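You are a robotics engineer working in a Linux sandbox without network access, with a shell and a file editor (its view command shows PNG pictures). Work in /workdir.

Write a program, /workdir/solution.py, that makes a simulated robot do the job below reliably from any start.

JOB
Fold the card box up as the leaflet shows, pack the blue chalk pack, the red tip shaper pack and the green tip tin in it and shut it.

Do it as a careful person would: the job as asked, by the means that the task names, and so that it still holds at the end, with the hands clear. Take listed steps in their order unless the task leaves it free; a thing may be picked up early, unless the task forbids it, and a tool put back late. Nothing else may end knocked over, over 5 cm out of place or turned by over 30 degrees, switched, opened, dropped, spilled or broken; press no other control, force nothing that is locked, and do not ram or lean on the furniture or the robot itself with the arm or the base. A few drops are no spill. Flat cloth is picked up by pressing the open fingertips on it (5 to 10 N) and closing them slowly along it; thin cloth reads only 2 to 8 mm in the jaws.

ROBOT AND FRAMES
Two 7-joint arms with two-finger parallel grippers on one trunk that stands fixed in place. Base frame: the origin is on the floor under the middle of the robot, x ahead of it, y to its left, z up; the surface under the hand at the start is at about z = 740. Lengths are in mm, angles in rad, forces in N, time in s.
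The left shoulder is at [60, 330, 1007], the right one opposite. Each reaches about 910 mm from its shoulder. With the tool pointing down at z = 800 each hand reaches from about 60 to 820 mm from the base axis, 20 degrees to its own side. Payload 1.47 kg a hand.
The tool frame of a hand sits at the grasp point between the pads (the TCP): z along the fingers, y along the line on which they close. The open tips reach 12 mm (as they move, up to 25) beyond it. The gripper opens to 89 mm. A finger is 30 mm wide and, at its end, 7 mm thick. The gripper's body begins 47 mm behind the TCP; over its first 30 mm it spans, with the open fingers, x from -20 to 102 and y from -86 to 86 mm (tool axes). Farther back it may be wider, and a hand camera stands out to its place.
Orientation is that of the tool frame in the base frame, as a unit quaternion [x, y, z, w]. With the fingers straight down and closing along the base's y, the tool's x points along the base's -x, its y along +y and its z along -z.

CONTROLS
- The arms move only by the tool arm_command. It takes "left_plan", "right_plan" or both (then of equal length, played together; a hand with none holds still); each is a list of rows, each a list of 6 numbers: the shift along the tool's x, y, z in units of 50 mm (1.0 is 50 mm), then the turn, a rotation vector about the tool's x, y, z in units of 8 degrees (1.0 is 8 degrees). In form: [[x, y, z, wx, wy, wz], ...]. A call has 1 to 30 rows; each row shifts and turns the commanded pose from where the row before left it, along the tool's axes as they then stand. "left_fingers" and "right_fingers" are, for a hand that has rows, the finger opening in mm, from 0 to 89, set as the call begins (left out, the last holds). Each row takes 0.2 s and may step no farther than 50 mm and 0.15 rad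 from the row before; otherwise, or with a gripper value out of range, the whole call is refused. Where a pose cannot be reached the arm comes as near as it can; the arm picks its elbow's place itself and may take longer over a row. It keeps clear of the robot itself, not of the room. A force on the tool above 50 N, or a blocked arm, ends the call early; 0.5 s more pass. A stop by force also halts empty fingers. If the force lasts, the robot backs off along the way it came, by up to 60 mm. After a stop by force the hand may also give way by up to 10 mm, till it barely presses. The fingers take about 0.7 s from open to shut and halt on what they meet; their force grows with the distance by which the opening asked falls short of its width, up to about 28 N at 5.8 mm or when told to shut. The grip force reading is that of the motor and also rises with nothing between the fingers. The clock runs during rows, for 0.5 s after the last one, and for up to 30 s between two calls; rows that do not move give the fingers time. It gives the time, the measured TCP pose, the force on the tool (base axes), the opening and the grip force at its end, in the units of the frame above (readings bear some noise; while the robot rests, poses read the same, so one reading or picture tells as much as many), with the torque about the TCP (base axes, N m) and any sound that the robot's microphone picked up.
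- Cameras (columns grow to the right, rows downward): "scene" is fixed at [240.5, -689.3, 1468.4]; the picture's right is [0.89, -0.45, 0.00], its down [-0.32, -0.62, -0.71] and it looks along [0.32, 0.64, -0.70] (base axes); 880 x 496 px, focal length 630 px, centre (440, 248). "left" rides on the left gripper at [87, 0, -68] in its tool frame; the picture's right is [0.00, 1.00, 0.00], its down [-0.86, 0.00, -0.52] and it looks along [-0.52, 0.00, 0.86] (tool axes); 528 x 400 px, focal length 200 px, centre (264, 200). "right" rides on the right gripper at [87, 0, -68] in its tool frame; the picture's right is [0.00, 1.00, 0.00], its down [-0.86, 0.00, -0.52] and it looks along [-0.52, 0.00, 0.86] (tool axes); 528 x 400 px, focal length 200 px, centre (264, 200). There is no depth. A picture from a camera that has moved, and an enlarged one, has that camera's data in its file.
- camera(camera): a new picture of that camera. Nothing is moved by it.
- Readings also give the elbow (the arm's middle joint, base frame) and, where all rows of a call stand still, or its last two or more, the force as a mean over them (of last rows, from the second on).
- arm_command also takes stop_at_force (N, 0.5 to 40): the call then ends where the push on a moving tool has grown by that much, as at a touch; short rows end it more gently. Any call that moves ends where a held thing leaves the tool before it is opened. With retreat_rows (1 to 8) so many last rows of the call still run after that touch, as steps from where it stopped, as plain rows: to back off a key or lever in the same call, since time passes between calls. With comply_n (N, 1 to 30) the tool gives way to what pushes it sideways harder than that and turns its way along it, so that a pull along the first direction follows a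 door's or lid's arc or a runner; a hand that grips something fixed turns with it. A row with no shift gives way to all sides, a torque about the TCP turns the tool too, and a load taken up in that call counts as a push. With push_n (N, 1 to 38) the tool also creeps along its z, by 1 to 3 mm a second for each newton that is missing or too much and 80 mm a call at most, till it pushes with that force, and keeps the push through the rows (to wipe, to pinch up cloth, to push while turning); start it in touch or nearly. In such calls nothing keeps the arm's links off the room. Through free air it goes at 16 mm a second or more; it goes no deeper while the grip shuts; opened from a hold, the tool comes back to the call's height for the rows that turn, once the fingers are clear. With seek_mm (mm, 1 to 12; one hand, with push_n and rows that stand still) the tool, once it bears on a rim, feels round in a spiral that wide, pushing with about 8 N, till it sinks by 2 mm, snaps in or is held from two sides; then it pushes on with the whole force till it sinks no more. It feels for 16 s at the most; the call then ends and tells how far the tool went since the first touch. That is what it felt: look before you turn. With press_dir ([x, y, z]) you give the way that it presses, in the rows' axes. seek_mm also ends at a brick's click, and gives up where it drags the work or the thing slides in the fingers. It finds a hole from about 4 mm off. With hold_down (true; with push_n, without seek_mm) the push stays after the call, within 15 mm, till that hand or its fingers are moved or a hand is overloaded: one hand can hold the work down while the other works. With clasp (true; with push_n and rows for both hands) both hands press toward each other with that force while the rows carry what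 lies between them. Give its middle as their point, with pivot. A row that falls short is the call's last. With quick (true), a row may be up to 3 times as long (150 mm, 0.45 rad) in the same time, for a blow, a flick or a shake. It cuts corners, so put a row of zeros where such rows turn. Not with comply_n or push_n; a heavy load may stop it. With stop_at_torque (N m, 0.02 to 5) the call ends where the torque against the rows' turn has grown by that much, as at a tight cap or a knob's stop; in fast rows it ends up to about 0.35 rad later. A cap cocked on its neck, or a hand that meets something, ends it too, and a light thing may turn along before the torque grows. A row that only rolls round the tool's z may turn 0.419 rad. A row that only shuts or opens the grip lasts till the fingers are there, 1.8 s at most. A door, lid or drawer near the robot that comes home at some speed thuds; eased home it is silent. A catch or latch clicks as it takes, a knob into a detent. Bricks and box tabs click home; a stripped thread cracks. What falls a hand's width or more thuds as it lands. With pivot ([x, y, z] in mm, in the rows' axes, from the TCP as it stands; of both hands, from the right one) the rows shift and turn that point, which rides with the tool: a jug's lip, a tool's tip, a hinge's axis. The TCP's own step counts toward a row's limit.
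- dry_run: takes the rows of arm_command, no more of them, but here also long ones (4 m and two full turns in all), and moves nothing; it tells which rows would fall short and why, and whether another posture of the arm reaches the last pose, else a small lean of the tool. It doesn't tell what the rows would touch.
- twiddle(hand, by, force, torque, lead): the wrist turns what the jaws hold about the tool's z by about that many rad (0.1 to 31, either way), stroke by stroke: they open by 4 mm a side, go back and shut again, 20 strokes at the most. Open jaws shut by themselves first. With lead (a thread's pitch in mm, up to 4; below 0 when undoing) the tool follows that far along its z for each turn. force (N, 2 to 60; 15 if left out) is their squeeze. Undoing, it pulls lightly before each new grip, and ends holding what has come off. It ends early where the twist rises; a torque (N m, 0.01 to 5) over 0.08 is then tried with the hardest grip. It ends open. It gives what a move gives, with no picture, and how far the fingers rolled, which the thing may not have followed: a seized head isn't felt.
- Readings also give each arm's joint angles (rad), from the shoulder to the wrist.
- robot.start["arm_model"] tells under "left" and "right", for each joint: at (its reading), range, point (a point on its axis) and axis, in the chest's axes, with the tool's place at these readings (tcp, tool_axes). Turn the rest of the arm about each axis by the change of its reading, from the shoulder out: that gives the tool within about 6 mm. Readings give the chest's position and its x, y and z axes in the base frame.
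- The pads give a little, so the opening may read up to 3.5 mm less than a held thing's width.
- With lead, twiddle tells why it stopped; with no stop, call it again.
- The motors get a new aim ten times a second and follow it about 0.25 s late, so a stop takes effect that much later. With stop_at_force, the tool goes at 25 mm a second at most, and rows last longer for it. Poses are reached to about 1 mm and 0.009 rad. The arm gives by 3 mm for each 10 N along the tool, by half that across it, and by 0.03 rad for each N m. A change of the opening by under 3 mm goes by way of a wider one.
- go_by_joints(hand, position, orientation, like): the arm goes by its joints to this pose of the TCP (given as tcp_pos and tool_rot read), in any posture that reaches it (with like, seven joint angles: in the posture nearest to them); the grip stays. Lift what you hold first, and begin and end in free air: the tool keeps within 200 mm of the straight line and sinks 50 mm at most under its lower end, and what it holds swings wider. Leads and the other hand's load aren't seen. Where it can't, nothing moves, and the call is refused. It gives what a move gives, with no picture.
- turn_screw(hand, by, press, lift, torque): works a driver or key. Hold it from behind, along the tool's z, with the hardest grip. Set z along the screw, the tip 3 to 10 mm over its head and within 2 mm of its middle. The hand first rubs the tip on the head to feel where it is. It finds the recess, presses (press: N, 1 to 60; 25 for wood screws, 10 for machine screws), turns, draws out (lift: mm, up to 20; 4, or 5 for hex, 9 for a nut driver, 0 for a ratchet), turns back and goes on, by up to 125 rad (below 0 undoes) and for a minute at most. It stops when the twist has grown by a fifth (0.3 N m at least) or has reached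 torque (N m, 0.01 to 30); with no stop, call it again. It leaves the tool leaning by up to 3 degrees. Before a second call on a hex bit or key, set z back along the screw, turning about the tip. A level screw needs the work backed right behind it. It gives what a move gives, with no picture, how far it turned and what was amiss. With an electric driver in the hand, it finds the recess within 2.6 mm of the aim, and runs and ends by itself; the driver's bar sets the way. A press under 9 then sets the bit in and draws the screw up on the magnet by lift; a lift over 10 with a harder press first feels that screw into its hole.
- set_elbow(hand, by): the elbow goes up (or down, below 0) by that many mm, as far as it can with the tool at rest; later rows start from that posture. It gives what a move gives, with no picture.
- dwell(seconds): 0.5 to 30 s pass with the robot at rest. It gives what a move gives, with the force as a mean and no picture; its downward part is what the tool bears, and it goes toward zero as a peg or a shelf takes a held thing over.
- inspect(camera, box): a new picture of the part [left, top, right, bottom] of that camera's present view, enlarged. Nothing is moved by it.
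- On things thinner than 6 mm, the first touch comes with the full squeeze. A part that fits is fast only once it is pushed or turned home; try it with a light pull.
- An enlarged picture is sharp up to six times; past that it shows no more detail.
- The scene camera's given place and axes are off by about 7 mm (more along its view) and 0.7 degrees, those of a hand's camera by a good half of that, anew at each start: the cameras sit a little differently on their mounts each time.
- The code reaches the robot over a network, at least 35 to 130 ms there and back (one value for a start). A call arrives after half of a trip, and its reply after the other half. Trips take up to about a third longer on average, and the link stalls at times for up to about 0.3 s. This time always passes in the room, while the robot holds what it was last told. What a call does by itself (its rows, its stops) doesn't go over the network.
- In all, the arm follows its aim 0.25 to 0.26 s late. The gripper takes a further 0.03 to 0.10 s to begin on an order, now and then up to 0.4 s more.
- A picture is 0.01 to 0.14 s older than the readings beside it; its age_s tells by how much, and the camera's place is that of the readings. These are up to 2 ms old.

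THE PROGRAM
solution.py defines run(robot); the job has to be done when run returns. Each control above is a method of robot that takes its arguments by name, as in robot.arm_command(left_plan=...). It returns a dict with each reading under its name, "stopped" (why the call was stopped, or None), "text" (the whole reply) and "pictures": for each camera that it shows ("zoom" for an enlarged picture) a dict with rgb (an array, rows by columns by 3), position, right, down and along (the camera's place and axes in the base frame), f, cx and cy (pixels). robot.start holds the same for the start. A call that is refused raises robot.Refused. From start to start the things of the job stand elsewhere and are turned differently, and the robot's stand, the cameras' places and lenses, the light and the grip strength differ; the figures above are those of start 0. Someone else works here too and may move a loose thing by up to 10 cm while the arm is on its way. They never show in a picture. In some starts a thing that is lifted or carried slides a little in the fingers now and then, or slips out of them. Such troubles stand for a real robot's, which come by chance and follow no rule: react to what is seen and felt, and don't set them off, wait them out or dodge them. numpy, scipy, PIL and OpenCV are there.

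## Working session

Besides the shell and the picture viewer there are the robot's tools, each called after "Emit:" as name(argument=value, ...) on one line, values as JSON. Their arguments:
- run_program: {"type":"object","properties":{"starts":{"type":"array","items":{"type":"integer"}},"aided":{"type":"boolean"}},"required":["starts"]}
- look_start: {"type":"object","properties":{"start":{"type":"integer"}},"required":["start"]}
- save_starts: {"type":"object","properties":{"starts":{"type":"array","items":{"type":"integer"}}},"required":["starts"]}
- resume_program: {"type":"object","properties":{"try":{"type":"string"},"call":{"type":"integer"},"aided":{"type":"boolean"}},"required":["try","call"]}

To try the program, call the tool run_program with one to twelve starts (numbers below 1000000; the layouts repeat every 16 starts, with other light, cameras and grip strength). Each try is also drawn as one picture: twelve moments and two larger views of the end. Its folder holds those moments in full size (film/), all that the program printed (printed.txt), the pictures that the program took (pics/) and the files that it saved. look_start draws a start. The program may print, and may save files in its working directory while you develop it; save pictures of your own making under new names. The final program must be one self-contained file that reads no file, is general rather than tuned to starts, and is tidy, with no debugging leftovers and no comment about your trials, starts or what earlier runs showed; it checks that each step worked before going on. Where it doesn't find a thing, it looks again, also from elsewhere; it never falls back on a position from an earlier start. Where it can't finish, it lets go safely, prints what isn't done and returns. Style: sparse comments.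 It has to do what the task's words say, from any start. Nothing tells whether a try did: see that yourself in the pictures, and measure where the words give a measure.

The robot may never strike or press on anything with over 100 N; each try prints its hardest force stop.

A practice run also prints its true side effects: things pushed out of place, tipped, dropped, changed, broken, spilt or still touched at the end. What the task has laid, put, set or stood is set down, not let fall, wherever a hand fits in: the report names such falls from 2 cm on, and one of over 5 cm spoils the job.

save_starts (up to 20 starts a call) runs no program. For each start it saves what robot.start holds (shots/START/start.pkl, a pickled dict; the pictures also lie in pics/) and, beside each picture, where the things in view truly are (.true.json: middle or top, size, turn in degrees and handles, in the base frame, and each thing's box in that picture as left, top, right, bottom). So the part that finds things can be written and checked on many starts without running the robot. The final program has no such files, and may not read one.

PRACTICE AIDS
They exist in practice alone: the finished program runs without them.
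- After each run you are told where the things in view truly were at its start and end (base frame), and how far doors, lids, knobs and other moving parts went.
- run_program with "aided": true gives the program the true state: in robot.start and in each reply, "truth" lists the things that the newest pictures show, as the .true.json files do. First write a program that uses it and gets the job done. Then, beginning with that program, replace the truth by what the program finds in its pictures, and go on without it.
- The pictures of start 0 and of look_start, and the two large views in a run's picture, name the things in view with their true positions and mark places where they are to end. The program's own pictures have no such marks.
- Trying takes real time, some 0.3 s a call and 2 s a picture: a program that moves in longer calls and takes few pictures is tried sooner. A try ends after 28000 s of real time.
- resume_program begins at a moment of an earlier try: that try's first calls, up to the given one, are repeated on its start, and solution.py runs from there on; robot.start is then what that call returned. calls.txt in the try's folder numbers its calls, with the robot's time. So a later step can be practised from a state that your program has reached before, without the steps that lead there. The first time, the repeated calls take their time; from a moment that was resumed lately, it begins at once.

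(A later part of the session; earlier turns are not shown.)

View /workdir/view/all_scene.png

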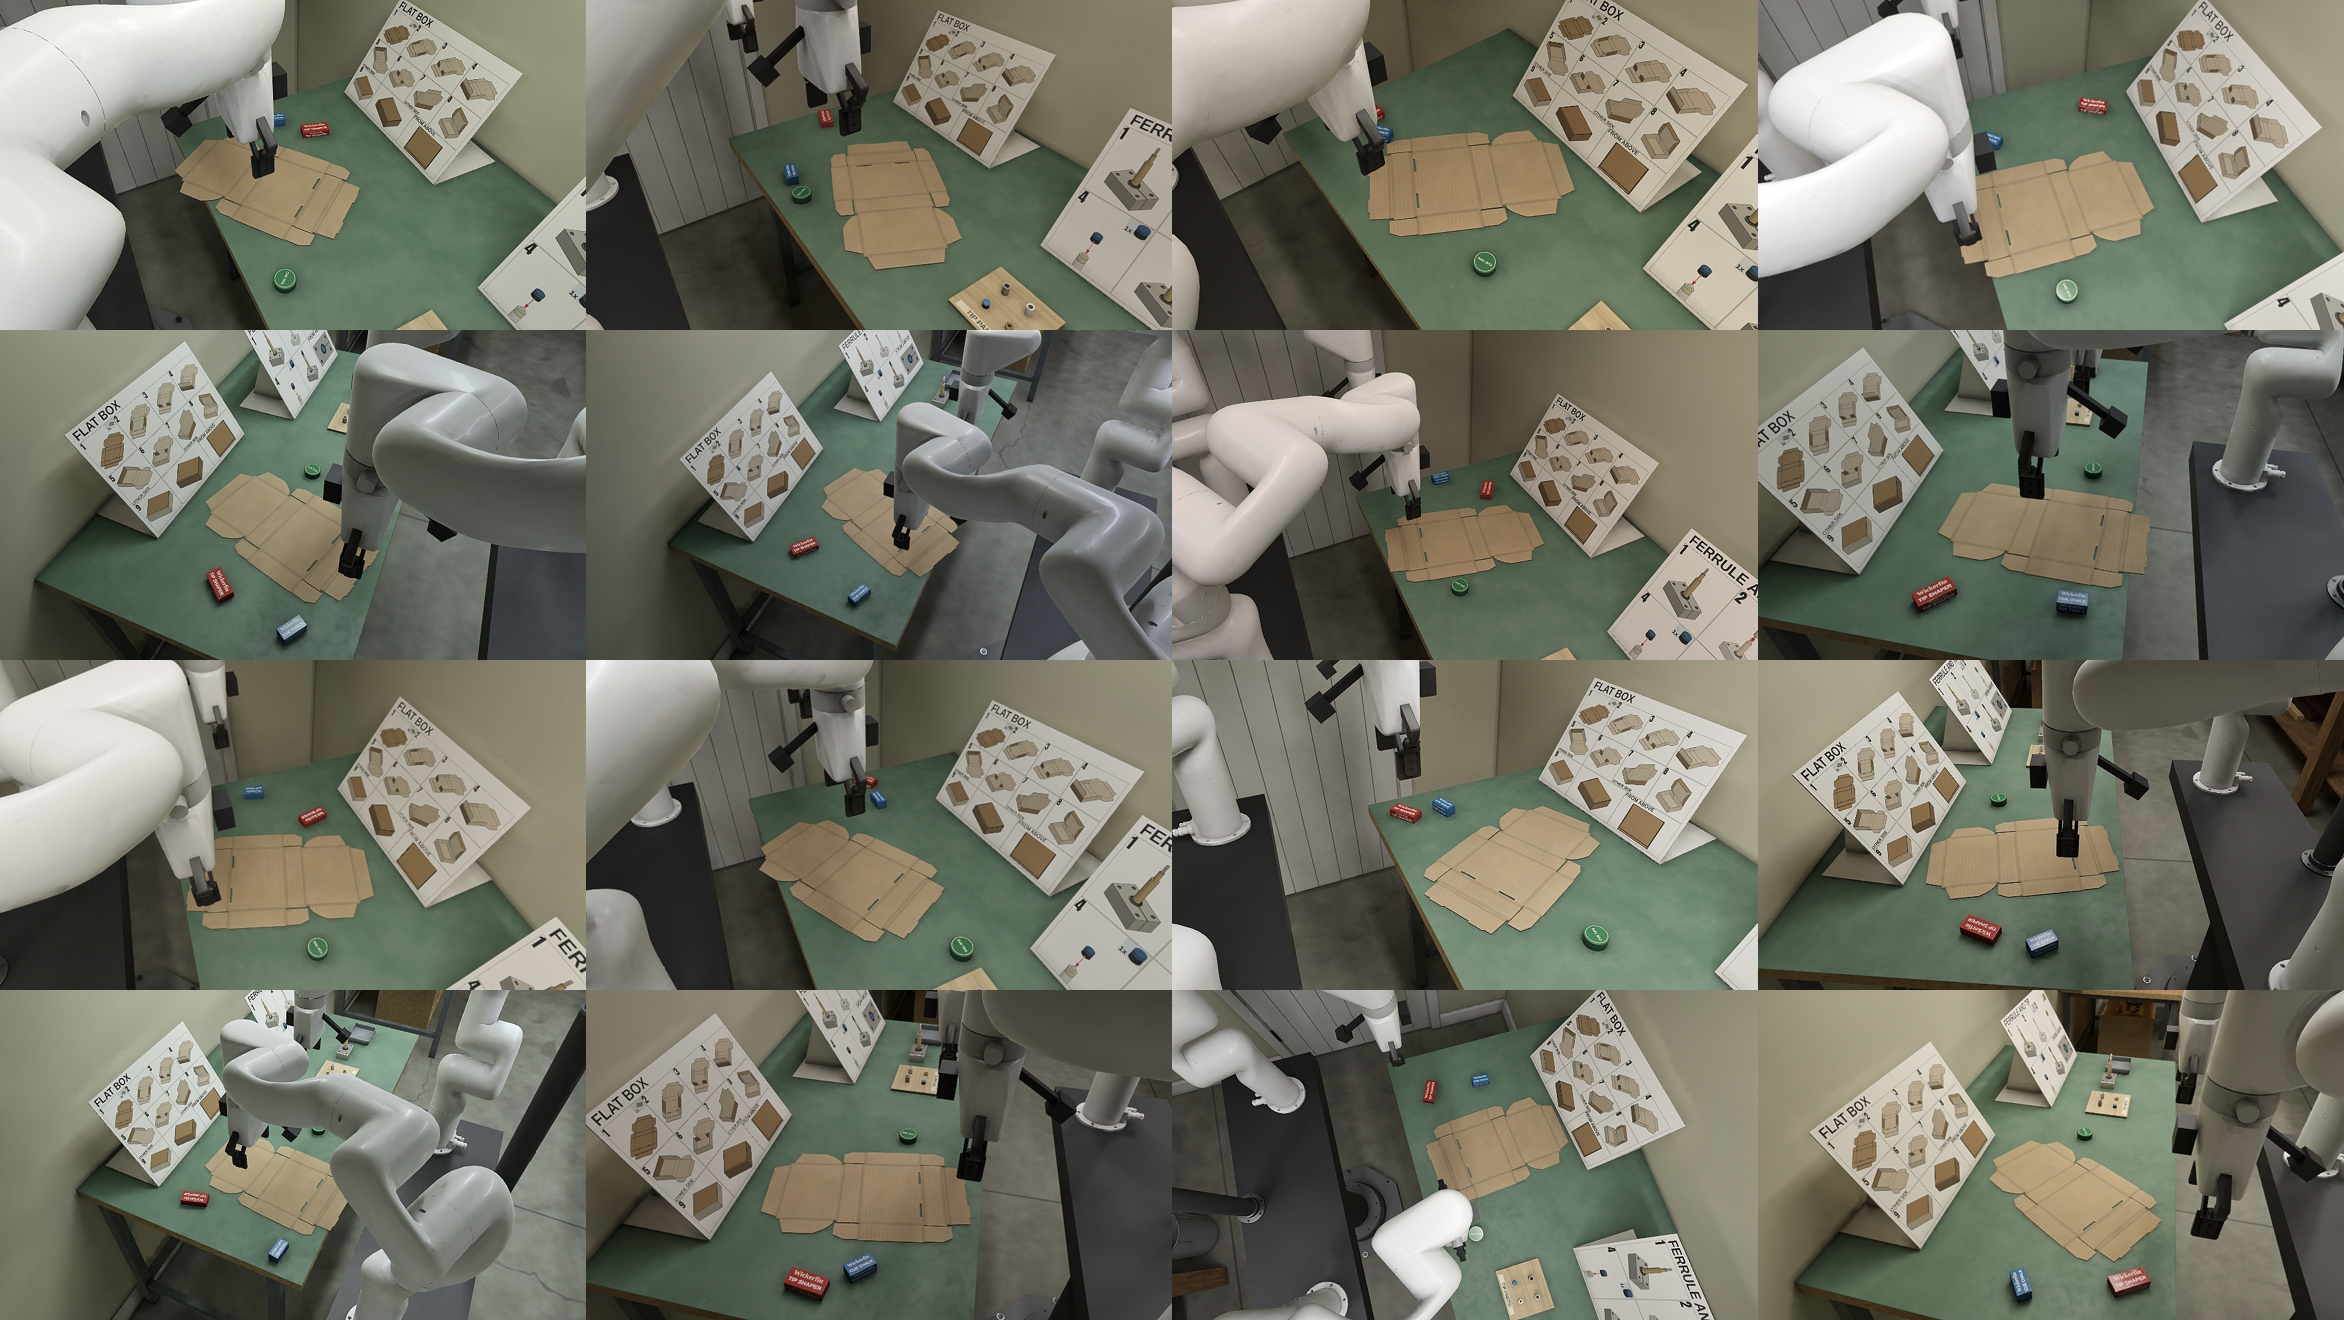

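View /workdir/view/all_left.png

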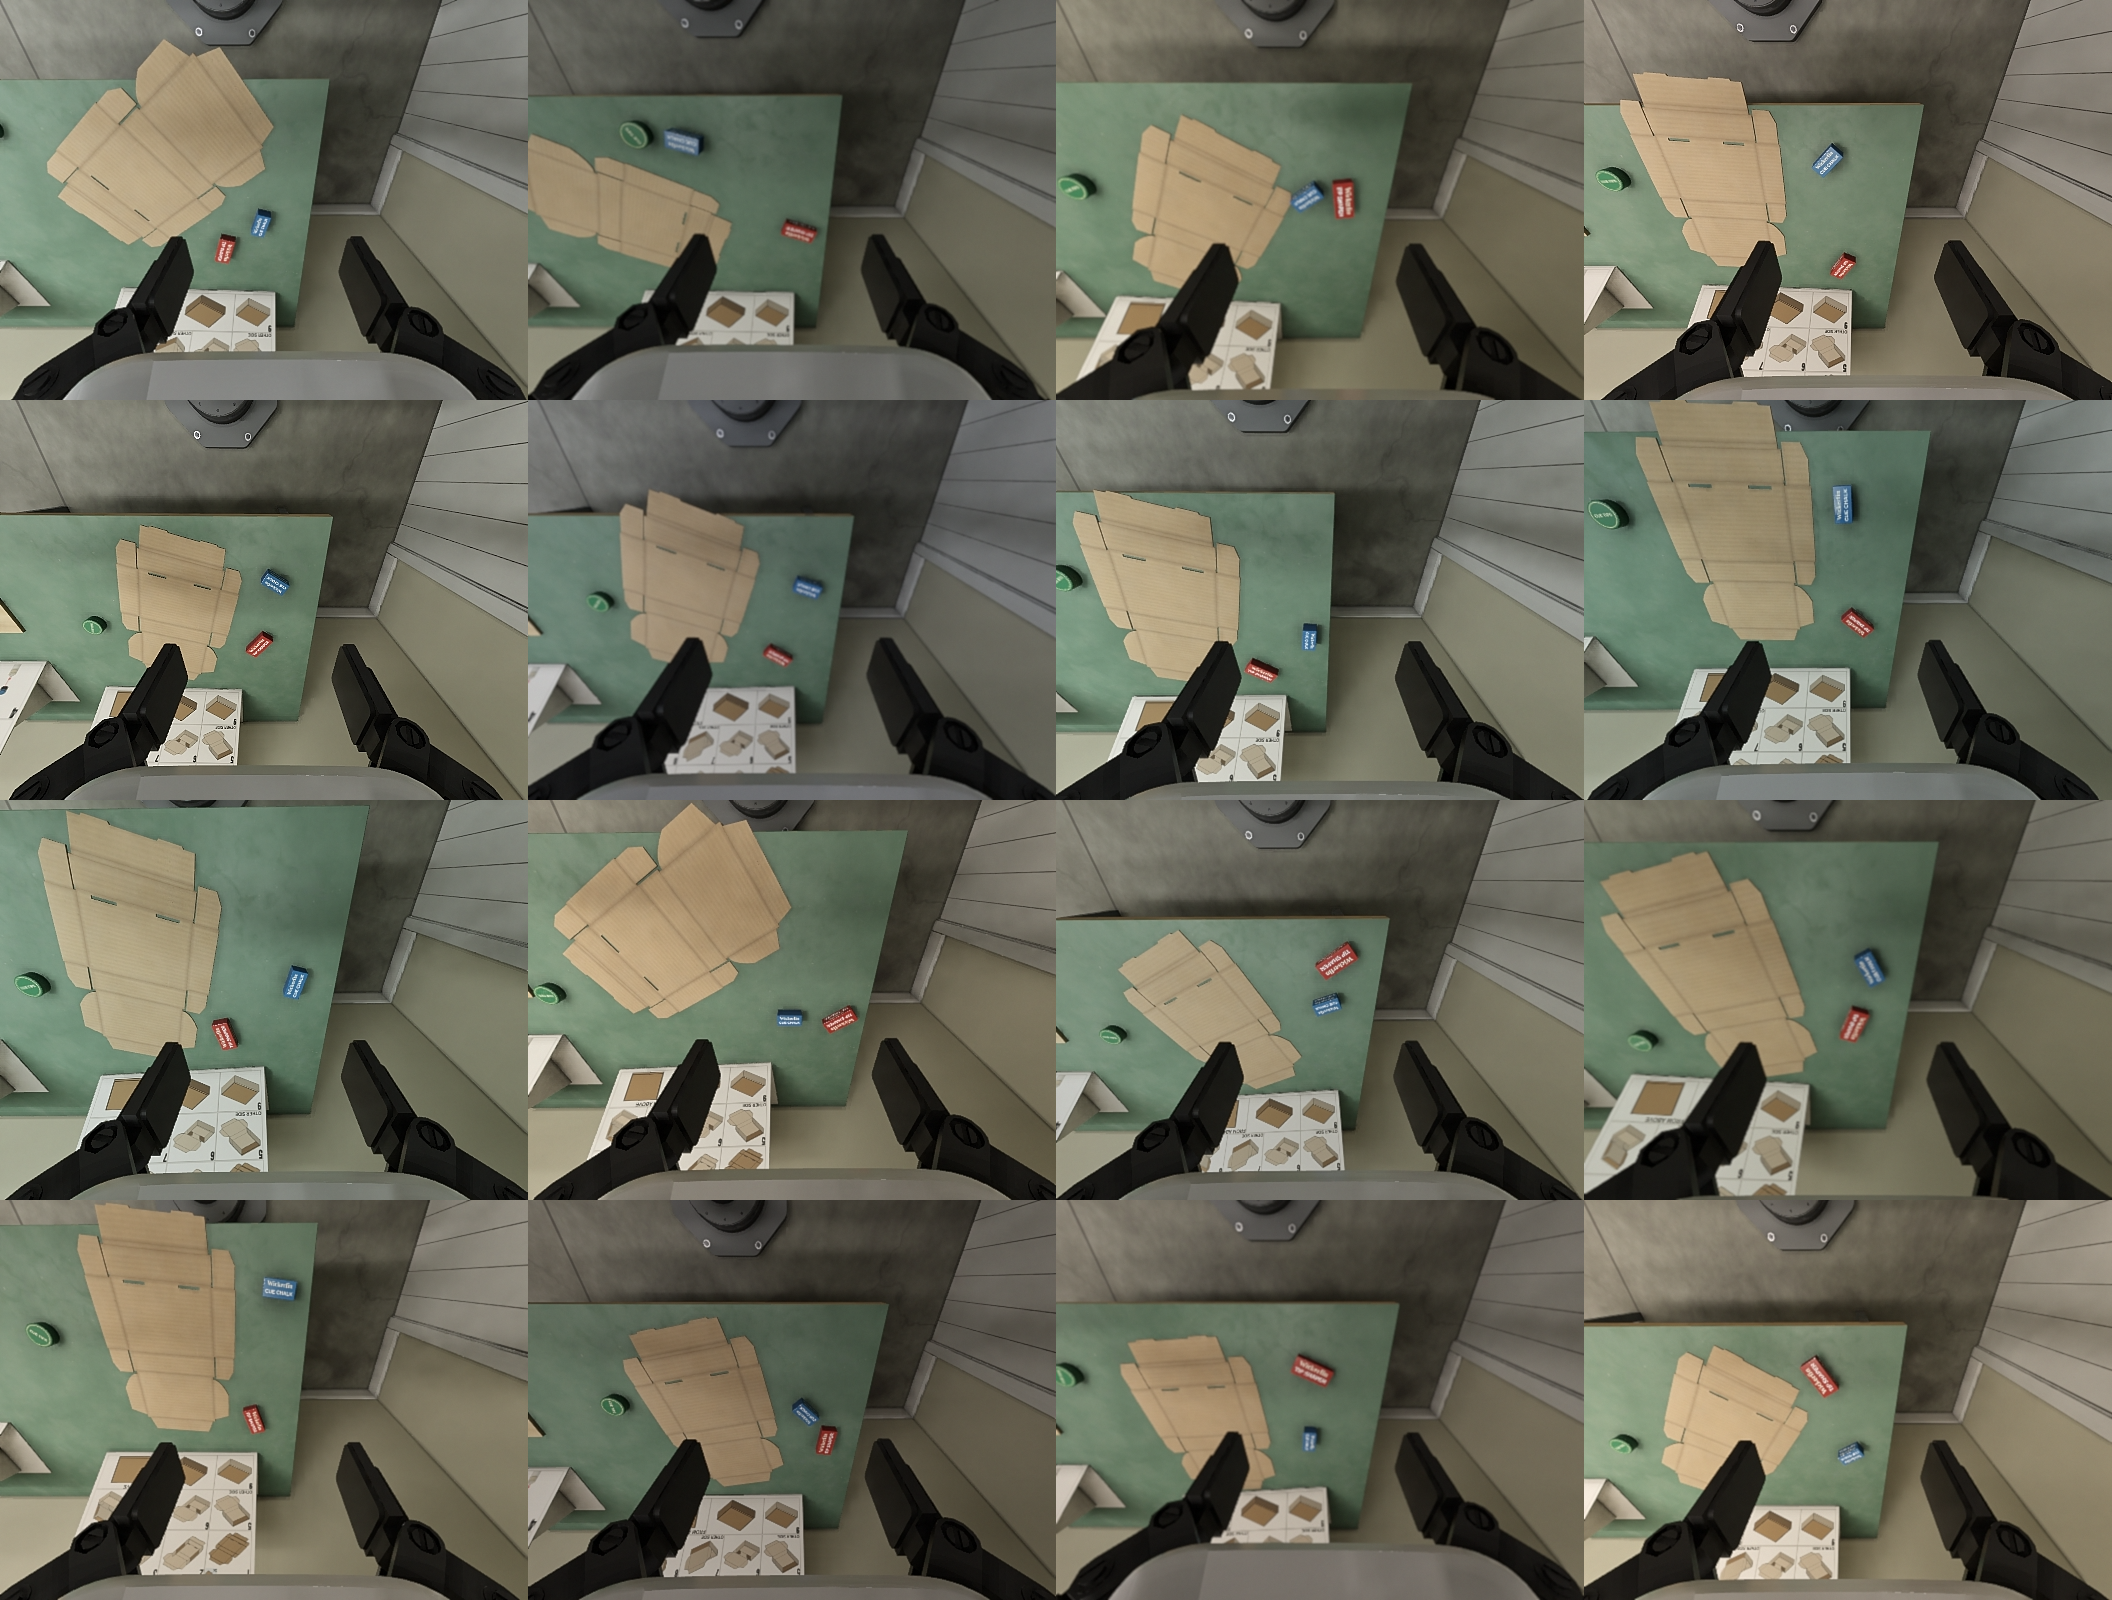

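```bash
cd /workdir; cat > solution.py <<'E'
import numpy as np, pickle
from PIL import Image
from scipy.spatial.transform import Rotation as Rot
def run(robot):
    def sv(r,n):
        for k,p in r['pictures'].items():
            Image.fromarray(p['rgb']).save(f'{n}_{k}.png')
            pickle.dump(p,open(f'{n}_{k}.pkl','wb'))
    print(robot.start.keys())
    print(robot.start.get('truth'))
    r=robot.inspect(camera='scene',box=[0,60,310,440]); sv(r,'leaf')
    print(r['text'])
    r=robot.inspect(camera='scene',box=[20,80,220,280]); sv(r,'leafa')
    r=robot.inspect(camera='scene',box=[120,80,320,280]); sv(r,'leafb')
    r=robot.inspect(camera='scene',box=[20,200,220,400]); sv(r,'leafc')
    r=robot.inspect(camera='scene',box=[120,200,320,400]); sv(r,'leafd')
    # look at the leaflet with the hand camera
    R=Rot.from_quat([0,1,0,0])*Rot.from_euler('y',-80,degrees=True)
    print(R.as_matrix())
    r=robot.go_by_joints(hand='left',position=[620,50,1060],orientation=list(R.as_quat()))
    print(r['text'])
    r=robot.camera(camera='left'); sv(r,'hl')
    r=robot.inspect(camera='left',box=[132,50,396,250]); sv(r,'hlz')
    r=robot.arm_command(left_plan=[[0,0,0,0,0,0]],left_fingers=0)
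    print(r['text']); print(r['pictures'].keys())
    r=robot.camera(camera='scene'); sv(r,'sc')
E
```

```text
(no output)
```

Emit:
run_program(starts=[13], aided=true)

```text
start 13: the program crashed; ended at 3 s after 6 calls; force stops 0; side effects: none; picture: runs/002_start13/film.png
truly, at the start (base frame, mm): card box middle [537.0, 64.0, 741.0], turned -79.0 degrees; blue chalk pack middle [553.0, 269.0, 752.0], turned -137.0 degrees; card box inside top [539.0, 64.0, 743.0], turned -79.0 degrees; red tip shaper pack middle [636.0, 319.0, 750.0], turned 173.0 degrees; green tip tin middle [536.0, -125.0, 749.0], turned -7.0 degrees; card box right front ear middle [469.0, -59.0, 741.0], turned to -0.0 degrees (shut 90.0, open 0.0); card box right side middle [557.0, -42.0, 741.0], turned to 0.0 degrees (shut 90.0, open 0.0); card box wall top middle [426.0, 43.0, 741.0], turned to -0.0 degrees (shut 90.0, open 0.0); card box front wall middle [451.0, 47.0, 741.0], turned to -0.0 degrees (shut 90.0, open 0.0); card box inner wall middle [402.0, 38.0, 741.0], turned to 0.0 degrees (shut 90.0, open 0.0); card box left front ear middle [429.0, 153.0, 741.0], turned to -0.0 degrees (shut 90.0, open 0.0); card box left side middle [517.0, 170.0, 741.0], turned to 0.0 degrees (shut 90.0, open 0.0); card box right back ear middle [644.0, -26.0, 741.0], turned to 0.0 degrees (shut 90.0, open 0.0); card box back wall middle [624.0, 80.0, 741.0], turned to -0.0 degrees (shut 90.0, open 0.0); card box left back ear middle [604.0, 186.0, 741.0], turned to 0.0 degrees (shut 90.0, open 0.0); card box right lid wing middle [727.0, 0.0, 741.0], turned to 0.0 degrees (shut 90.0, open 0.0)
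truly, at the end (base frame, mm): card box middle [537.0, 64.0, 741.0], turned -79.0 degrees; blue chalk pack middle [553.0, 269.0, 752.0], turned -137.0 degrees; card box inside top [539.0, 64.0, 743.0], turned -79.0 degrees; red tip shaper pack middle [636.0, 319.0, 750.0], turned 173.0 degrees; green tip tin middle [536.0, -125.0, 749.0], turned -7.0 degrees; card box right front ear middle [469.0, -59.0, 741.0], turned to -0.0 degrees (shut 90.0, open 0.0); card box right side middle [557.0, -42.0, 741.0], turned to 0.0 degrees (shut 90.0, open 0.0); card box wall top middle [426.0, 43.0, 741.0], turned to -0.0 degrees (shut 90.0, open 0.0); card box front wall middle [451.0, 47.0, 741.0], turned to -0.0 degrees (shut 90.0, open 0.0); card box inner wall middle [402.0, 38.0, 741.0], turned to 0.0 degrees (shut 90.0, open 0.0); card box left front ear middle [429.0, 153.0, 741.0], turned to -0.0 degrees (shut 90.0, open 0.0); card box left side middle [517.0, 170.0, 741.0], turned to 0.0 degrees (shut 90.0, open 0.0); card box right back ear middle [644.0, -26.0, 741.0], turned to 0.0 degrees (shut 90.0, open 0.0); card box back wall middle [624.0, 80.0, 741.0], turned to -0.0 degrees (shut 90.0, open 0.0); card box left back ear middle [604.0, 186.0, 741.0], turned to 0.0 degrees (shut 90.0, open 0.0); card box right lid wing middle [727.0, 0.0, 741.0], turned to 0.0 degrees (shut 90.0, open 0.0)
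truly, parts that move: card box right front ear turns from 90 (shut) to 0 (open) degrees: -0 at the start, -0 to -0 on the way, -0 at the end; card box right side turns from 90 (shut) to 0 (open) degrees: 0 at the start, 0 to 0 on the way, 0 at the end; card box wall top turns from 90 (shut) to 0 (open) degrees: -0 at the start, -0 to -0 on the way, -0 at the end; card box front wall turns from 90 (shut) to 0 (open) degrees: -0 at the start, -0 to -0 on the way, -0 at the end; card box inner wall turns from 90 (shut) to 0 (open) degrees: 0 at the start, 0 to 0 on the way, 0 at the end; card box left front ear turns from 90 (shut) to 0 (open) degrees: -0 at the start, -0 to -0 on the way, -0 at the end; card box left side turns from 90 (shut) to 0 (open) degrees: 0 at the start, 0 to 0 on the way, 0 at the end; card box right back ear turns from 90 (shut) to 0 (open) degrees: 0 at the start, 0 to 0 on the way, 0 at the end
0], 'pivot': [430.0, 44.0, 741.0], 'now': -0.0, 'shut_open': [90.0, 0.0]}, {'name': 'card box front wall', 'centre': [451.0, 47.0, 741.0], 'moves': 'turns', 'axis': [-0.19, 0.98, 0.0], 'pivot': [472.0, 51.0, 741.0], 'now': -0.0, 'shut_open': [90.0, 0.0]}, {'name': 'card box inner wall', 'centre': [402.0, 38.0, 741.0], 'handles': [[389.0, 36.0, 741.0]], 'moves': 'turns', 'axis': [-0.19, 0.98, 0.0], 'pivot': [423.0, 42.0, 741.0], 'now': 0.0, 'shut_open': [90.0, 0.0]}, {'name': 'card box left front ear', 'centre': [429.0, 153.0, 741.0], 'handles': [[410.0, 141.0, 741.0]], 'moves': 'turns', 'axis': [-0.19, 0.98, 0.0], 'pivot': [455.0, 159.0, 741.0], 'now': -0.0, 'shut_open': [90.0, 0.0]}, {'name': 'card box left side', 'centre': [517.0, 170.0, 741.0], 'moves': 'turns', 'axis': [0.98, 0.19, 0.0], 'pivot': [521.0, 149.0, 741.0], 'now': 0.0, 'shut_open': [90.0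, 0.0]}, {'name': 'card box right back ear', 'centre': [644.0, -26.0, 741.0], 'handles': [[661.0, -19.0, 741.0]], 'moves': 'turns', 'axis': [0.19, -0.98, 0.0], 'pivot': [620.0, -31.0, 741.0], 'now': 0.0, 'shut_open': [90.0, 0.0]}, {'name': 'card box back wall', 'centre': [624.0, 80.0, 741.0], 'moves': 'turns', 'axis': [0.19, -0.98, 0.0], 'pivot': [603.0, 76.0, 741.0], 'now': -0.0, 'shut_open': [90.0, 0.0]}, {'name': 'card box left back ear', 'centre': [604.0, 186.0, 741.0], 'handles': [[623.0, 181.0, 741.0]], 'moves': 'turns', 'axis': [0.19, -0.98, 0.0], 'pivot': [579.0, 182.0, 741.0], 'now': 0.0, 'shut_open': [90.0, 0.0]}, {'name': 'card box right lid wing', 'centre': [727.0, 0.0, 741.0], 'handles': [[738.0, -9.0, 741.0]], 'moves': 'turns', 'axis': [-0.98, -0.19, 0.0], 'pivot': [721.0, 15.0, 741.0], 'now': 0.0, 'shut_open': [90.0, 0.0]}]
1.31 times; it has an f, cx and cy of its own
[[-0.17364818  0.          0.98480775]
 [ 0.          1.          0.        ]
 [-0.98480775  0.         -0.17364818]]
Traceback (most recent call last):
  File "solution.py", line 20, in run
    r=robot.go_by_joints(hand='left',position=[620,50,1060],orientation=list(R.as_quat()))
Refused: it found no way there; nothing moved
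```

```bash
cd /workdir; ls runs/002_start13 runs/002_start13/*/; cat runs/002_start13/calls.txt; python3 -c "
from PIL import Image
ims=[Image.open(f'runs/002_start13/leaf{c}_zoom.png') for c in 'abcd']
print(ims[0].size)
w,h=ims[0].size
M=Image.new('RGB',(2*w,2*h))
for i,im in enumerate(ims): M.paste(im,((i%2)*w,(i//2)*h))
M=M.resize((M.width*3//2,M.height*3//2),Image.LANCZOS)
M.save('view/leaf.png')"
```

```text
runs/002_start13:
calls.txt
film
film.png
leaf_zoom.pkl
leaf_zoom.png
leafa_zoom.pkl
leafa_zoom.png
leafb_zoom.pkl
leafb_zoom.png
leafc_zoom.pkl
leafc_zoom.png
leafd_zoom.pkl
leafd_zoom.png
pics
printed.txt
solution.py

runs/002_start13/film/:
00_0s.png
01_0s.png
02_0s.png
03_0s.png
04_0s.png
05_0s.png
06_3s.png
07_3s.png
08_3s.png
09_3s.png
10_3s.png
11_3s.png

runs/002_start13/pics/:
000_left.json
000_left.png
000_right.json
000_right.png
000_scene.json
000_scene.png
001_zoom.json
001_zoom.png
002_zoom.json
002_zoom.png
003_zoom.json
003_zoom.png
004_zoom.json
004_zoom.png
005_zoom.json
005_zoom.png
1 0.2 s inspect
2 0.7 s inspect
3 1.2 s inspect
4 1.6 s inspect
5 2.1 s inspect
(880, 496)
```

View /workdir/view/leaf.png

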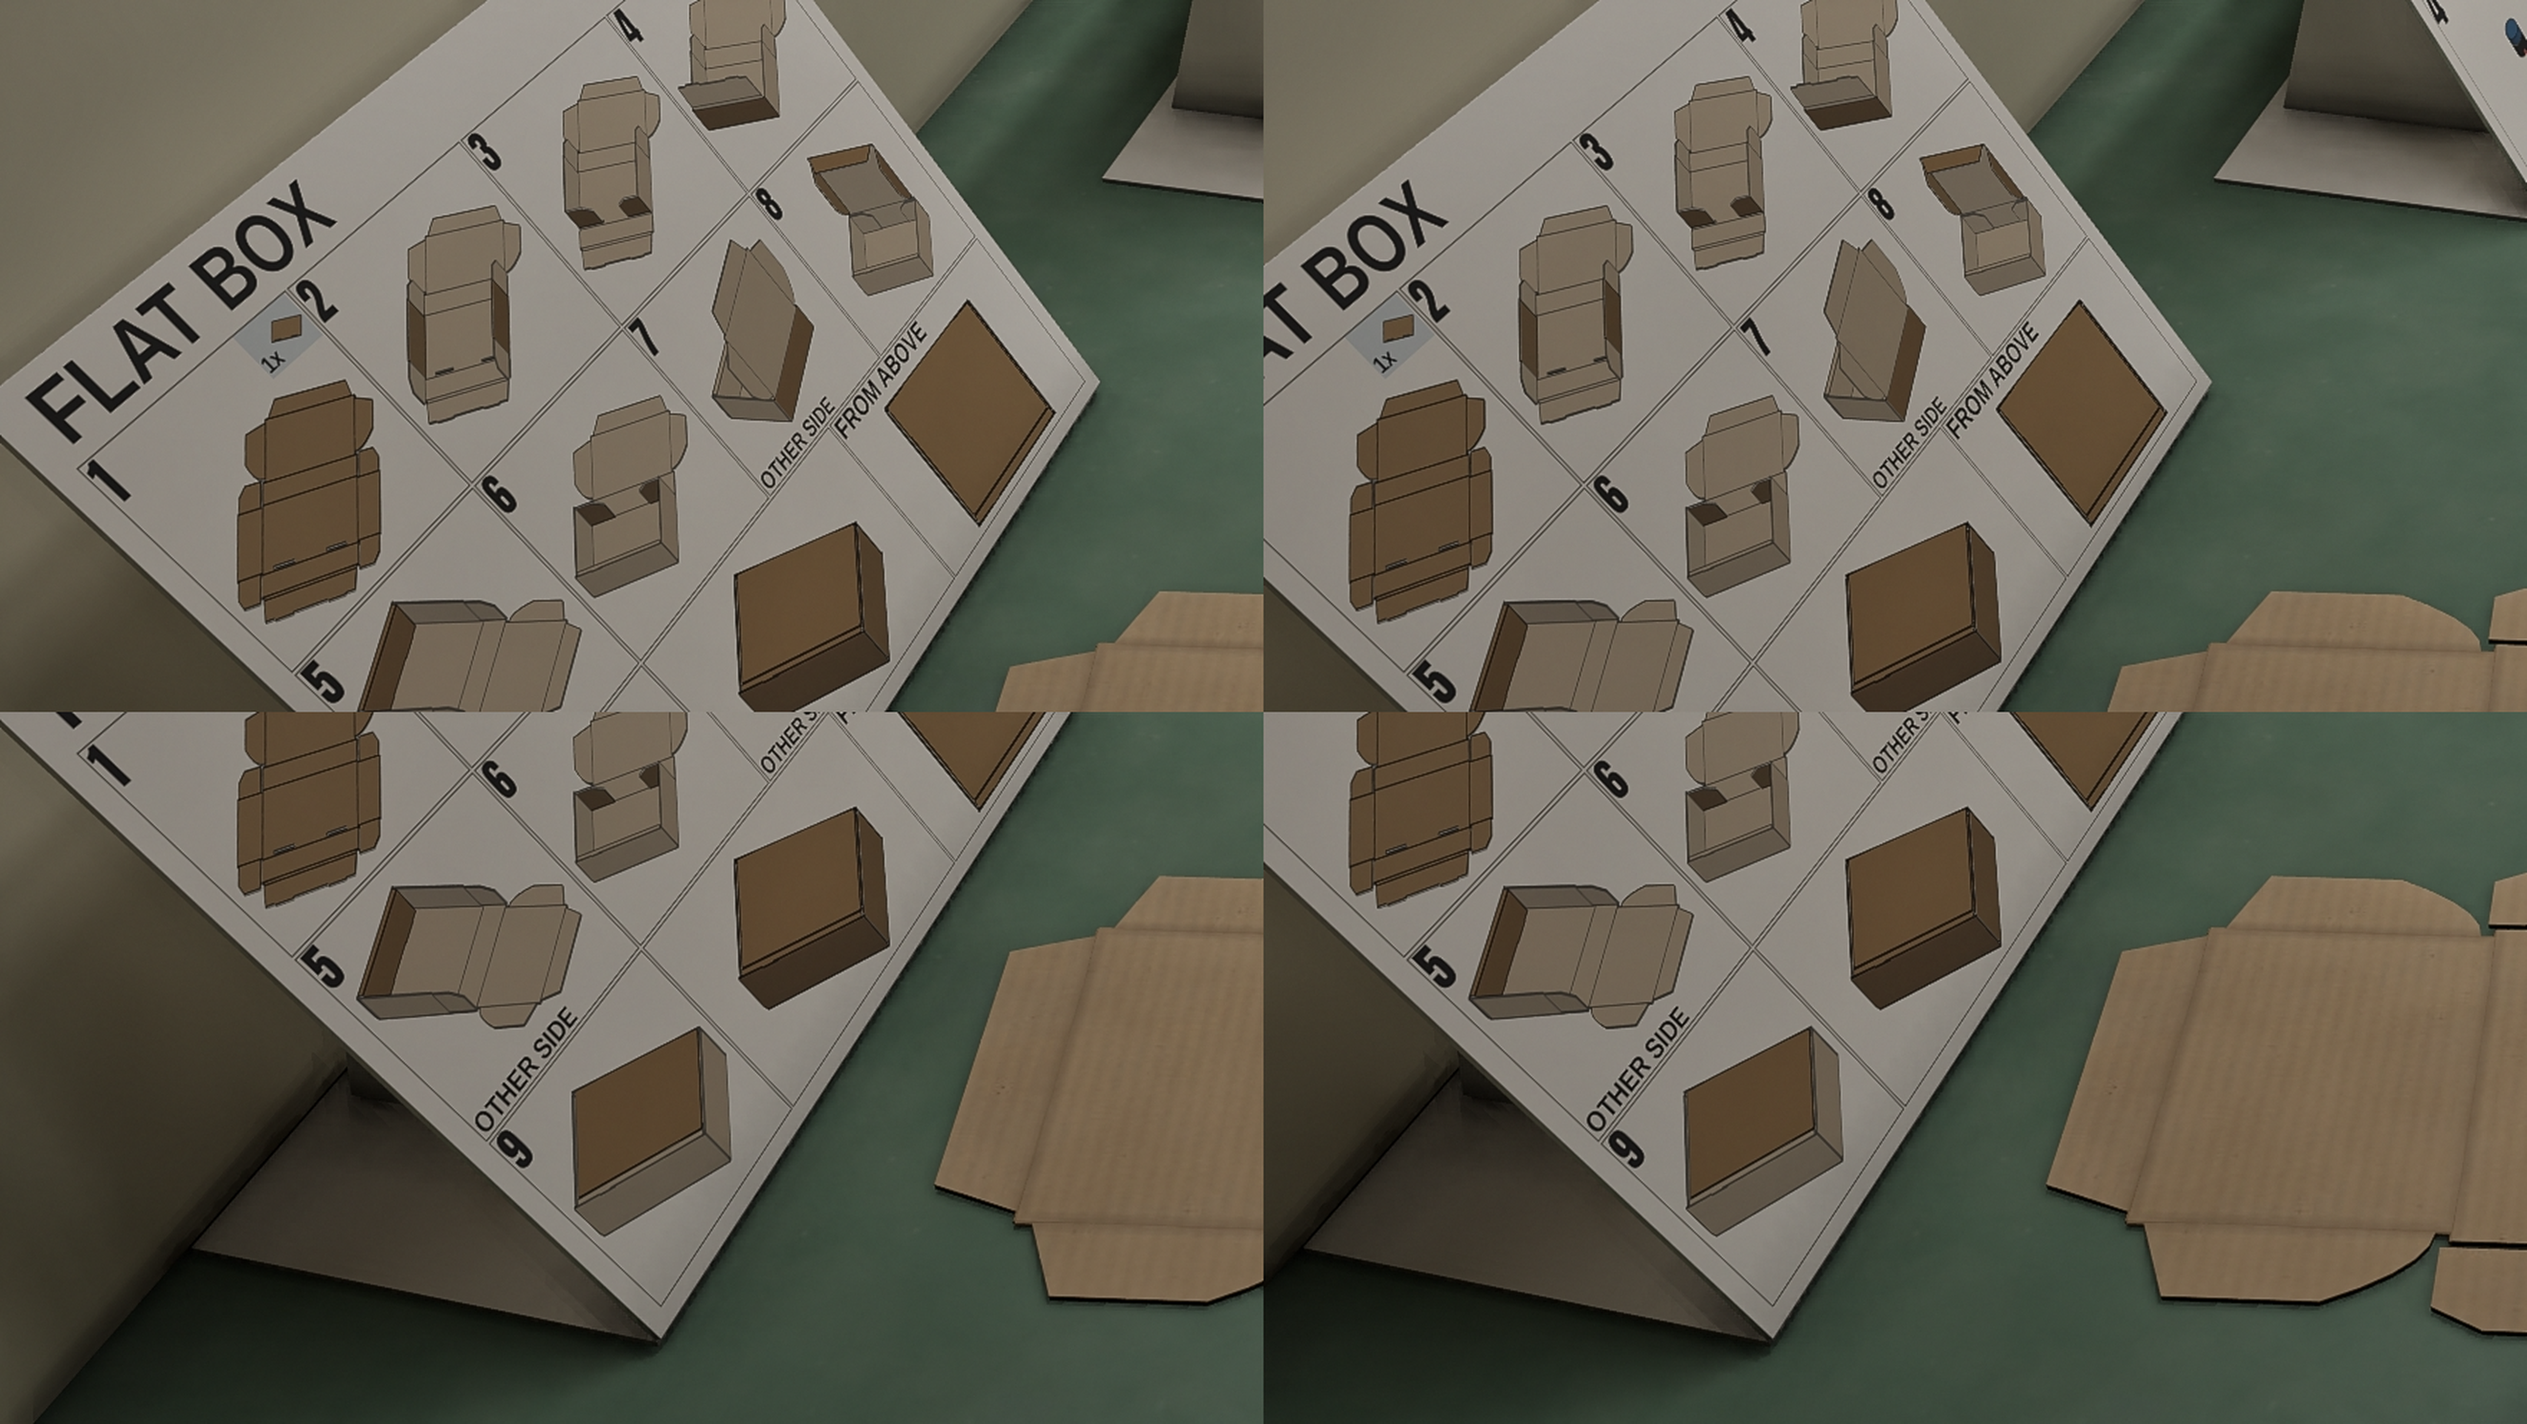

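```bash
cd /workdir; cat > dev/geo.py <<'E'
import json,glob,pickle,numpy as np,collections,cv2
D=collections.defaultdict(list)
poses={}
for s in range(16):
    T={}
    for f in glob.glob(f'shots/{s}/pics/*.true.json'):
        for t in json.load(open(f))['things']: T[t['name']]=t
    b=T['card box'];c=np.array(b['centre'][:2])
    a=np.radians(b['yaw'])
    if 'card box lid flap' in T and 'card box front wall' in T:
        d=np.array(T['card box lid flap']['pivot'][:2])-np.array(T['card box front wall']['pivot'][:2]); a=np.arctan2(d[1],d[0])-np.pi/2
    poses[s]=(c[0],c[1],a)
    R=np.array([[np.cos(a),np.sin(a)],[-np.sin(a),np.cos(a)]])
    for n,t in T.items():
        if 'moves' in t:
            for k in('centre','pivot'): D[n,k].append(R@(np.array(t[k][:2])-c))
            D[n,'axis'].append(R@np.array(t['axis'][:2]))
            if 'handles' in t: D[n,'h'].append(R@(np.array(t['handles'][0][:2])-c))
    D['inside','c'].append(R@(np.array(T['card box inside']['top'][:2])-c))
names=sorted({k[0] for k in D})
for n in names: print(n,{k[1]:np.mean(v,0).round(1).tolist() for k,v in D.items() if k[0]==n})
pickle.dump(poses,open('dev/poses.pkl','wb'))
E
python3 dev/geo.py
cat > dev/lib0.py <<'E'
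E
cat > solution.py <<'E'
import numpy as np, pickle
from PIL import Image
from scipy.spatial.transform import Rotation as Rot
def run(robot):
    def sv(r,n):
        for k,p in r['pictures'].items():
            Image.fromarray(p['rgb']).save(f'{n}_{k}.png')
            pickle.dump(p,open(f'{n}_{k}.pkl','wb'))
    def mv(h,r,p,R,**kw):
        p0=np.array(r[h+'_tcp_pos']);R0=Rot.from_quat(r[h+'_tool_rot'])
        rv=(R0.inv()*R).as_rotvec(); n=int(max(np.linalg.norm(p-p0)/40,np.linalg.norm(rv)/0.13))+1
        rows=[]
        for i in range(n):
            Ri=R0*Rot.from_rotvec(rv*i/n)
            rows.append(list(Ri.inv().apply((p-p0)/n)/50)+list(rv/n/np.radians(8)))
        r=robot.arm_command(**{h+'_plan':rows},**kw)
        print(r[h+'_tcp_pos'],r[h+'_tool_rot'],r['stopped'],list(r['pictures']))
        return r
    D=Rot.from_quat([0,1,0,0])
    r=robot.start
    r=mv('right',r,np.array([450,-330,1000.]),D)
    print(r['text'])
    R=D*Rot.from_euler('y',31,degrees=True)
    r=mv('left',r,np.array([480,70,960.]),R)
    r=robot.camera(camera='left'); sv(r,'top')
    for i,b in enumerate([[132,0,396,200],[132,100,396,300]]):
        r2=robot.inspect(camera='left',box=b); sv(r2,f'topz{i}')
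    print(r2.keys())
    r=robot.dwell(seconds=0.5)
    # gripper views
    r=mv('left',r,np.array([560,200,900.]),D)
    r=mv('right',r,np.array([560,-60,960.]),Rot.from_euler('z',90,degrees=True)*D*Rot.from_euler('y',-55,degrees=True))
    r2=robot.camera(camera='right'); sv(r2,'g1')
    r2=robot.inspect(camera='right',box=[150,50,378,250]); sv(r2,'g1z')
    r=mv('left',r,np.array([560,200,900.]),Rot.from_euler('z',-90,degrees=True)*D)
    r2=robot.inspect(camera='right',box=[150,50,378,250]); sv(r2,'g2z')
    r=mv('left',r,np.array([560,200,900.]),Rot.from_euler('z',-90,degrees=True)*D,left_fingers=0)
    r=robot.dwell(seconds=0.5)
    r2=robot.inspect(camera='right',box=[150,50,378,250]); sv(r2,'g3z')
    r2=robot.camera(camera='scene'); sv(r2,'sc')
E
```

```text
card box back wall {'centre': [0.1, 88.2], 'pivot': [0.0, 66.6], 'axis': [1.0, -0.0]}
card box front wall {'centre': [-0.2, -88.3], 'pivot': [-0.1, -66.6], 'axis': [-1.0, 0.0]}
card box inner wall {'centre': [-0.4, -137.6], 'pivot': [-0.4, -116.3], 'axis': [-1.0, 0.0], 'h': [-0.6, -150.6]}
card box left back ear {'centre': [-107.8, 88.1], 'pivot': [-108.6, 63.4], 'axis': [1.0, -0.0], 'h': [-99.1, 106.2]}
card box left front ear {'centre': [-108.4, -90.0], 'pivot': [-109.1, -62.9], 'axis': [-1.0, 0.0], 'h': [-99.6, -110.8]}
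card box left lid wing {'centre': [-97.5, 174.6], 'pivot': [-81.5, 171.8], 'axis': [0.0, 1.0], 'h': [-108.4, 183.9]}
card box left side {'centre': [-108.2, 0.2], 'pivot': [-86.7, 0.3], 'axis': [0.0, 1.0]}
card box lid {'centre': [0.4, 171.7], 'pivot': [0.5, 109.7], 'axis': [1.0, -0.0]}
card box lid flap {'centre': [0.4, 249.7], 'pivot': [0.0, 232.7], 'axis': [1.0, -0.0], 'h': [0.3, 259.8]}
card box right back ear {'centre': [108.0, 87.5], 'pivot': [108.7, 63.1], 'axis': [1.0, -0.0], 'h': [103.9, 105.4]}
card box right front ear {'centre': [107.6, -90.5], 'pivot': [108.4, -63.4], 'axis': [-1.0, 0.0], 'h': [103.3, -111.5]}
card box right lid wing {'centre': [98.3, 173.9], 'pivot': [82.4, 171.2], 'axis': [-0.0, -1.0], 'h': [109.3, 183.5]}
card box right side {'centre': [108.0, -0.4], 'pivot': [86.3, -0.1], 'axis': [-0.0, -1.0]}
card box wall top {'centre': [-0.4, -113.2], 'pivot': [-0.4, -109.7], 'axis': [-1.0, 0.0]}
inside {'c': [-0.2, 1.7]}
```

Emit:
run_program(starts=[13])

```text
start 13: the program ran to its end; ended at 19 s after 16 calls; force stops 0; side effects: none; picture: runs/003_start13/film.png
truly, at the start (base frame, mm): card box middle [537.0, 64.0, 741.0], turned -79.0 degrees; blue chalk pack middle [553.0, 269.0, 752.0], turned -137.0 degrees; card box inside top [539.0, 64.0, 743.0], turned -79.0 degrees; red tip shaper pack middle [636.0, 319.0, 750.0], turned 173.0 degrees; green tip tin middle [536.0, -125.0, 749.0], turned -7.0 degrees; card box right front ear middle [469.0, -59.0, 741.0], turned to -0.0 degrees (shut 90.0, open 0.0); card box right side middle [557.0, -42.0, 741.0], turned to 0.0 degrees (shut 90.0, open 0.0); card box wall top middle [426.0, 43.0, 741.0], turned to -0.0 degrees (shut 90.0, open 0.0); card box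 front wall middle [451.0, 47.0, 741.0], turned to -0.0 degrees (shut 90.0, open 0.0); card box inner wall middle [402.0, 38.0, 741.0], turned to 0.0 degrees (shut 90.0, open 0.0); card box left front ear middle [429.0, 153.0, 741.0], turned to -0.0 degrees (shut 90.0, open 0.0); card box left side middle [517.0, 170.0, 741.0], turned to 0.0 degrees (shut 90.0, open 0.0); card box right back ear middle [644.0, -26.0, 741.0], turned to 0.0 degrees (shut 90.0, open 0.0); card box back wall middle [624.0, 80.0, 741.0], turned to -0.0 degrees (shut 90.0, open 0.0); card box left back ear middle [604.0, 186.0, 741.0], turned to 0.0 degrees (shut 90.0, open 0.0); card box right lid wing middle [727.0, 0.0, 741.0], turned to 0.0 degrees (shut 90.0, open 0.0)
truly, at the end (base frame, mm): card box middle [537.0, 64.0, 741.0], turned -79.0 degrees; blue chalk pack middle [553.0, 269.0, 752.0], turned -137.0 degrees; card box inside top [539.0, 64.0, 743.0], turned -79.0 degrees; red tip shaper pack middle [636.0, 319.0, 750.0], turned 173.0 degrees; green tip tin middle [536.0, -125.0, 749.0], turned -7.0 degrees; card box left back ear middle [604.0, 186.0, 741.0], turned to 0.0 degrees (shut 90.0, open 0.0); card box left side middle [517.0, 170.0, 741.0], turned to 0.0 degrees (shut 90.0, open 0.0); card box left lid wing middle [690.0, 192.0, 741.0], turned to 0.0 degrees (shut 90.0, open 0.0); card box back wall middle [624.0, 80.0, 741.0], turned to -0.0 degrees (shut 90.0, open 0.0); card box left front ear middle [429.0, 153.0, 741.0], turned to -0.0 degrees (shut 90.0, open 0.0); card box lid middle [706.0, 96.0, 741.0], turned to -0.0 degrees (shut 90.0, open 0.0); card box front wall middle [451.0, 47.0, 741.0], turned to -0.0 degrees (shut 90.0, open 0.0); card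 box right front ear middle [469.0, -59.0, 741.0], turned to -0.0 degrees (shut 90.0, open 0.0); card box right side middle [557.0, -42.0, 741.0], turned to 0.0 degrees (shut 90.0, open 0.0); card box wall top middle [426.0, 43.0, 741.0], turned to -0.0 degrees (shut 90.0, open 0.0); card box inner wall middle [402.0, 38.0, 741.0], turned to 0.0 degrees (shut 90.0, open 0.0)
truly, parts that move: card box right front ear turns from 90 (shut) to 0 (open) degrees: -0 at the start, -0 to -0 on the way, -0 at the end; card box right side turns from 90 (shut) to 0 (open) degrees: 0 at the start, 0 to 0 on the way, 0 at the end; card box wall top turns from 90 (shut) to 0 (open) degrees: -0 at the start, -0 to -0 on the way, -0 at the end; card box front wall turns from 90 (shut) to 0 (open) degrees: -0 at the start, -0 to -0 on the way, -0 at the end; card box inner wall turns from 90 (shut) to 0 (open) degrees: 0 at the start, 0 to 0 on the way, 0 at the end; card box left front ear turns from 90 (shut) to 0 (open) degrees: -0 at the start, -0 to -0 on the way, -0 at the end; card box left side turns from 90 (shut) to 0 (open) degrees: 0 at the start, 0 to 0 on the way, 0 at the end; card box right back ear turns from 90 (shut) to 0 (open) degrees: 0 at the start, 0 to 0 on the way, 0 at the end
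[451.2, -330.7, 999.4] [0.0, 1.0, 0.001, 0.0] None []
time_s: 2.1
left_tcp_pos: [398.5, 235.4, 1035.0]
left_tool_rot: [0.0, 1.0, 0.0, 0.001]
left_ft_force: [0.8, 0.2, 0.1]
left_wrist_torque: [0.01, 0.02, 0.01]
left_grip_width: 88.5
left_grasp_force: 0.1
left_joint angles: [1.417, -0.747, -0.836, 2.231, -0.532, 1.48, -2.354]
left_elbow: [74.6, 505.2, 1245.3]
right_tcp_pos: [451.2, -330.7, 999.4]
right_tool_rot: [0.0, 1.0, 0.001, 0.0]
right_ft_force: [-0.8, -0.7, 1.0]
right_wrist_torque: [0.01, 0.03, -0.01]
right_grip_width: 88.6
right_grasp_force: 0.0
right_joint angles: [0.332, -0.297, -0.3, 2.239, -0.091, 1.189, -3.065]
right_elbow: [28.8, -355.0, 1301.8]
right joints allow a turn about the tool's z of: [6.283, 0.0]
chest position: [-0.1, 0.3, 1007.0]
chest axes: [[1.0, 0.0, 0.0], [0.0, 1.0, 0.0], [0.0, 0.0, 1.0]]
[478.7, 69.5, 960.3] [-0.001, 0.964, 0.001, -0.267] None []
dict_keys(['stopped', 'text', '2.00 times; it has an f, cx and cy of its own', 'pictures'])
[561.6, 197.8, 899.1] [0.001, 1.0, -0.002, -0.001] None []
[524.6, -143.9, 975.4] [-0.458, 0.822, 0.238, 0.239] None []
[561.4, 200.3, 899.4] [0.471, 0.882, 0.0, 0.001] None []
[561.0, 200.8, 899.2] [0.472, 0.882, 0.0, -0.001] None []
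```

```bash
cd /workdir; cat > dev/mont.py <<'E'
import sys
from PIL import Image
out=sys.argv[1]; n=int(sys.argv[2]); W=int(sys.argv[3])
ims=[Image.open(f).convert('RGB') for f in sys.argv[4:]]
ims=[im.resize((W,im.height*W//im.width),Image.LANCZOS) for im in ims]
H=max(im.height for im in ims)
M=Image.new('RGB',(W*n,H*((len(ims)+n-1)//n)))
for i,im in enumerate(ims): M.paste(im,((i%n)*W,(i//n)*H))
M.save(out)
E
cd runs/003_start13; python3 ../../dev/mont.py ../../view/m.png 3 600 top_left.png topz0_zoom.png topz1_zoom.png g1_right.png g1z_zoom.png g2z_zoom.png g3z_zoom.png sc_scene.png
```

```text
(no output)
```

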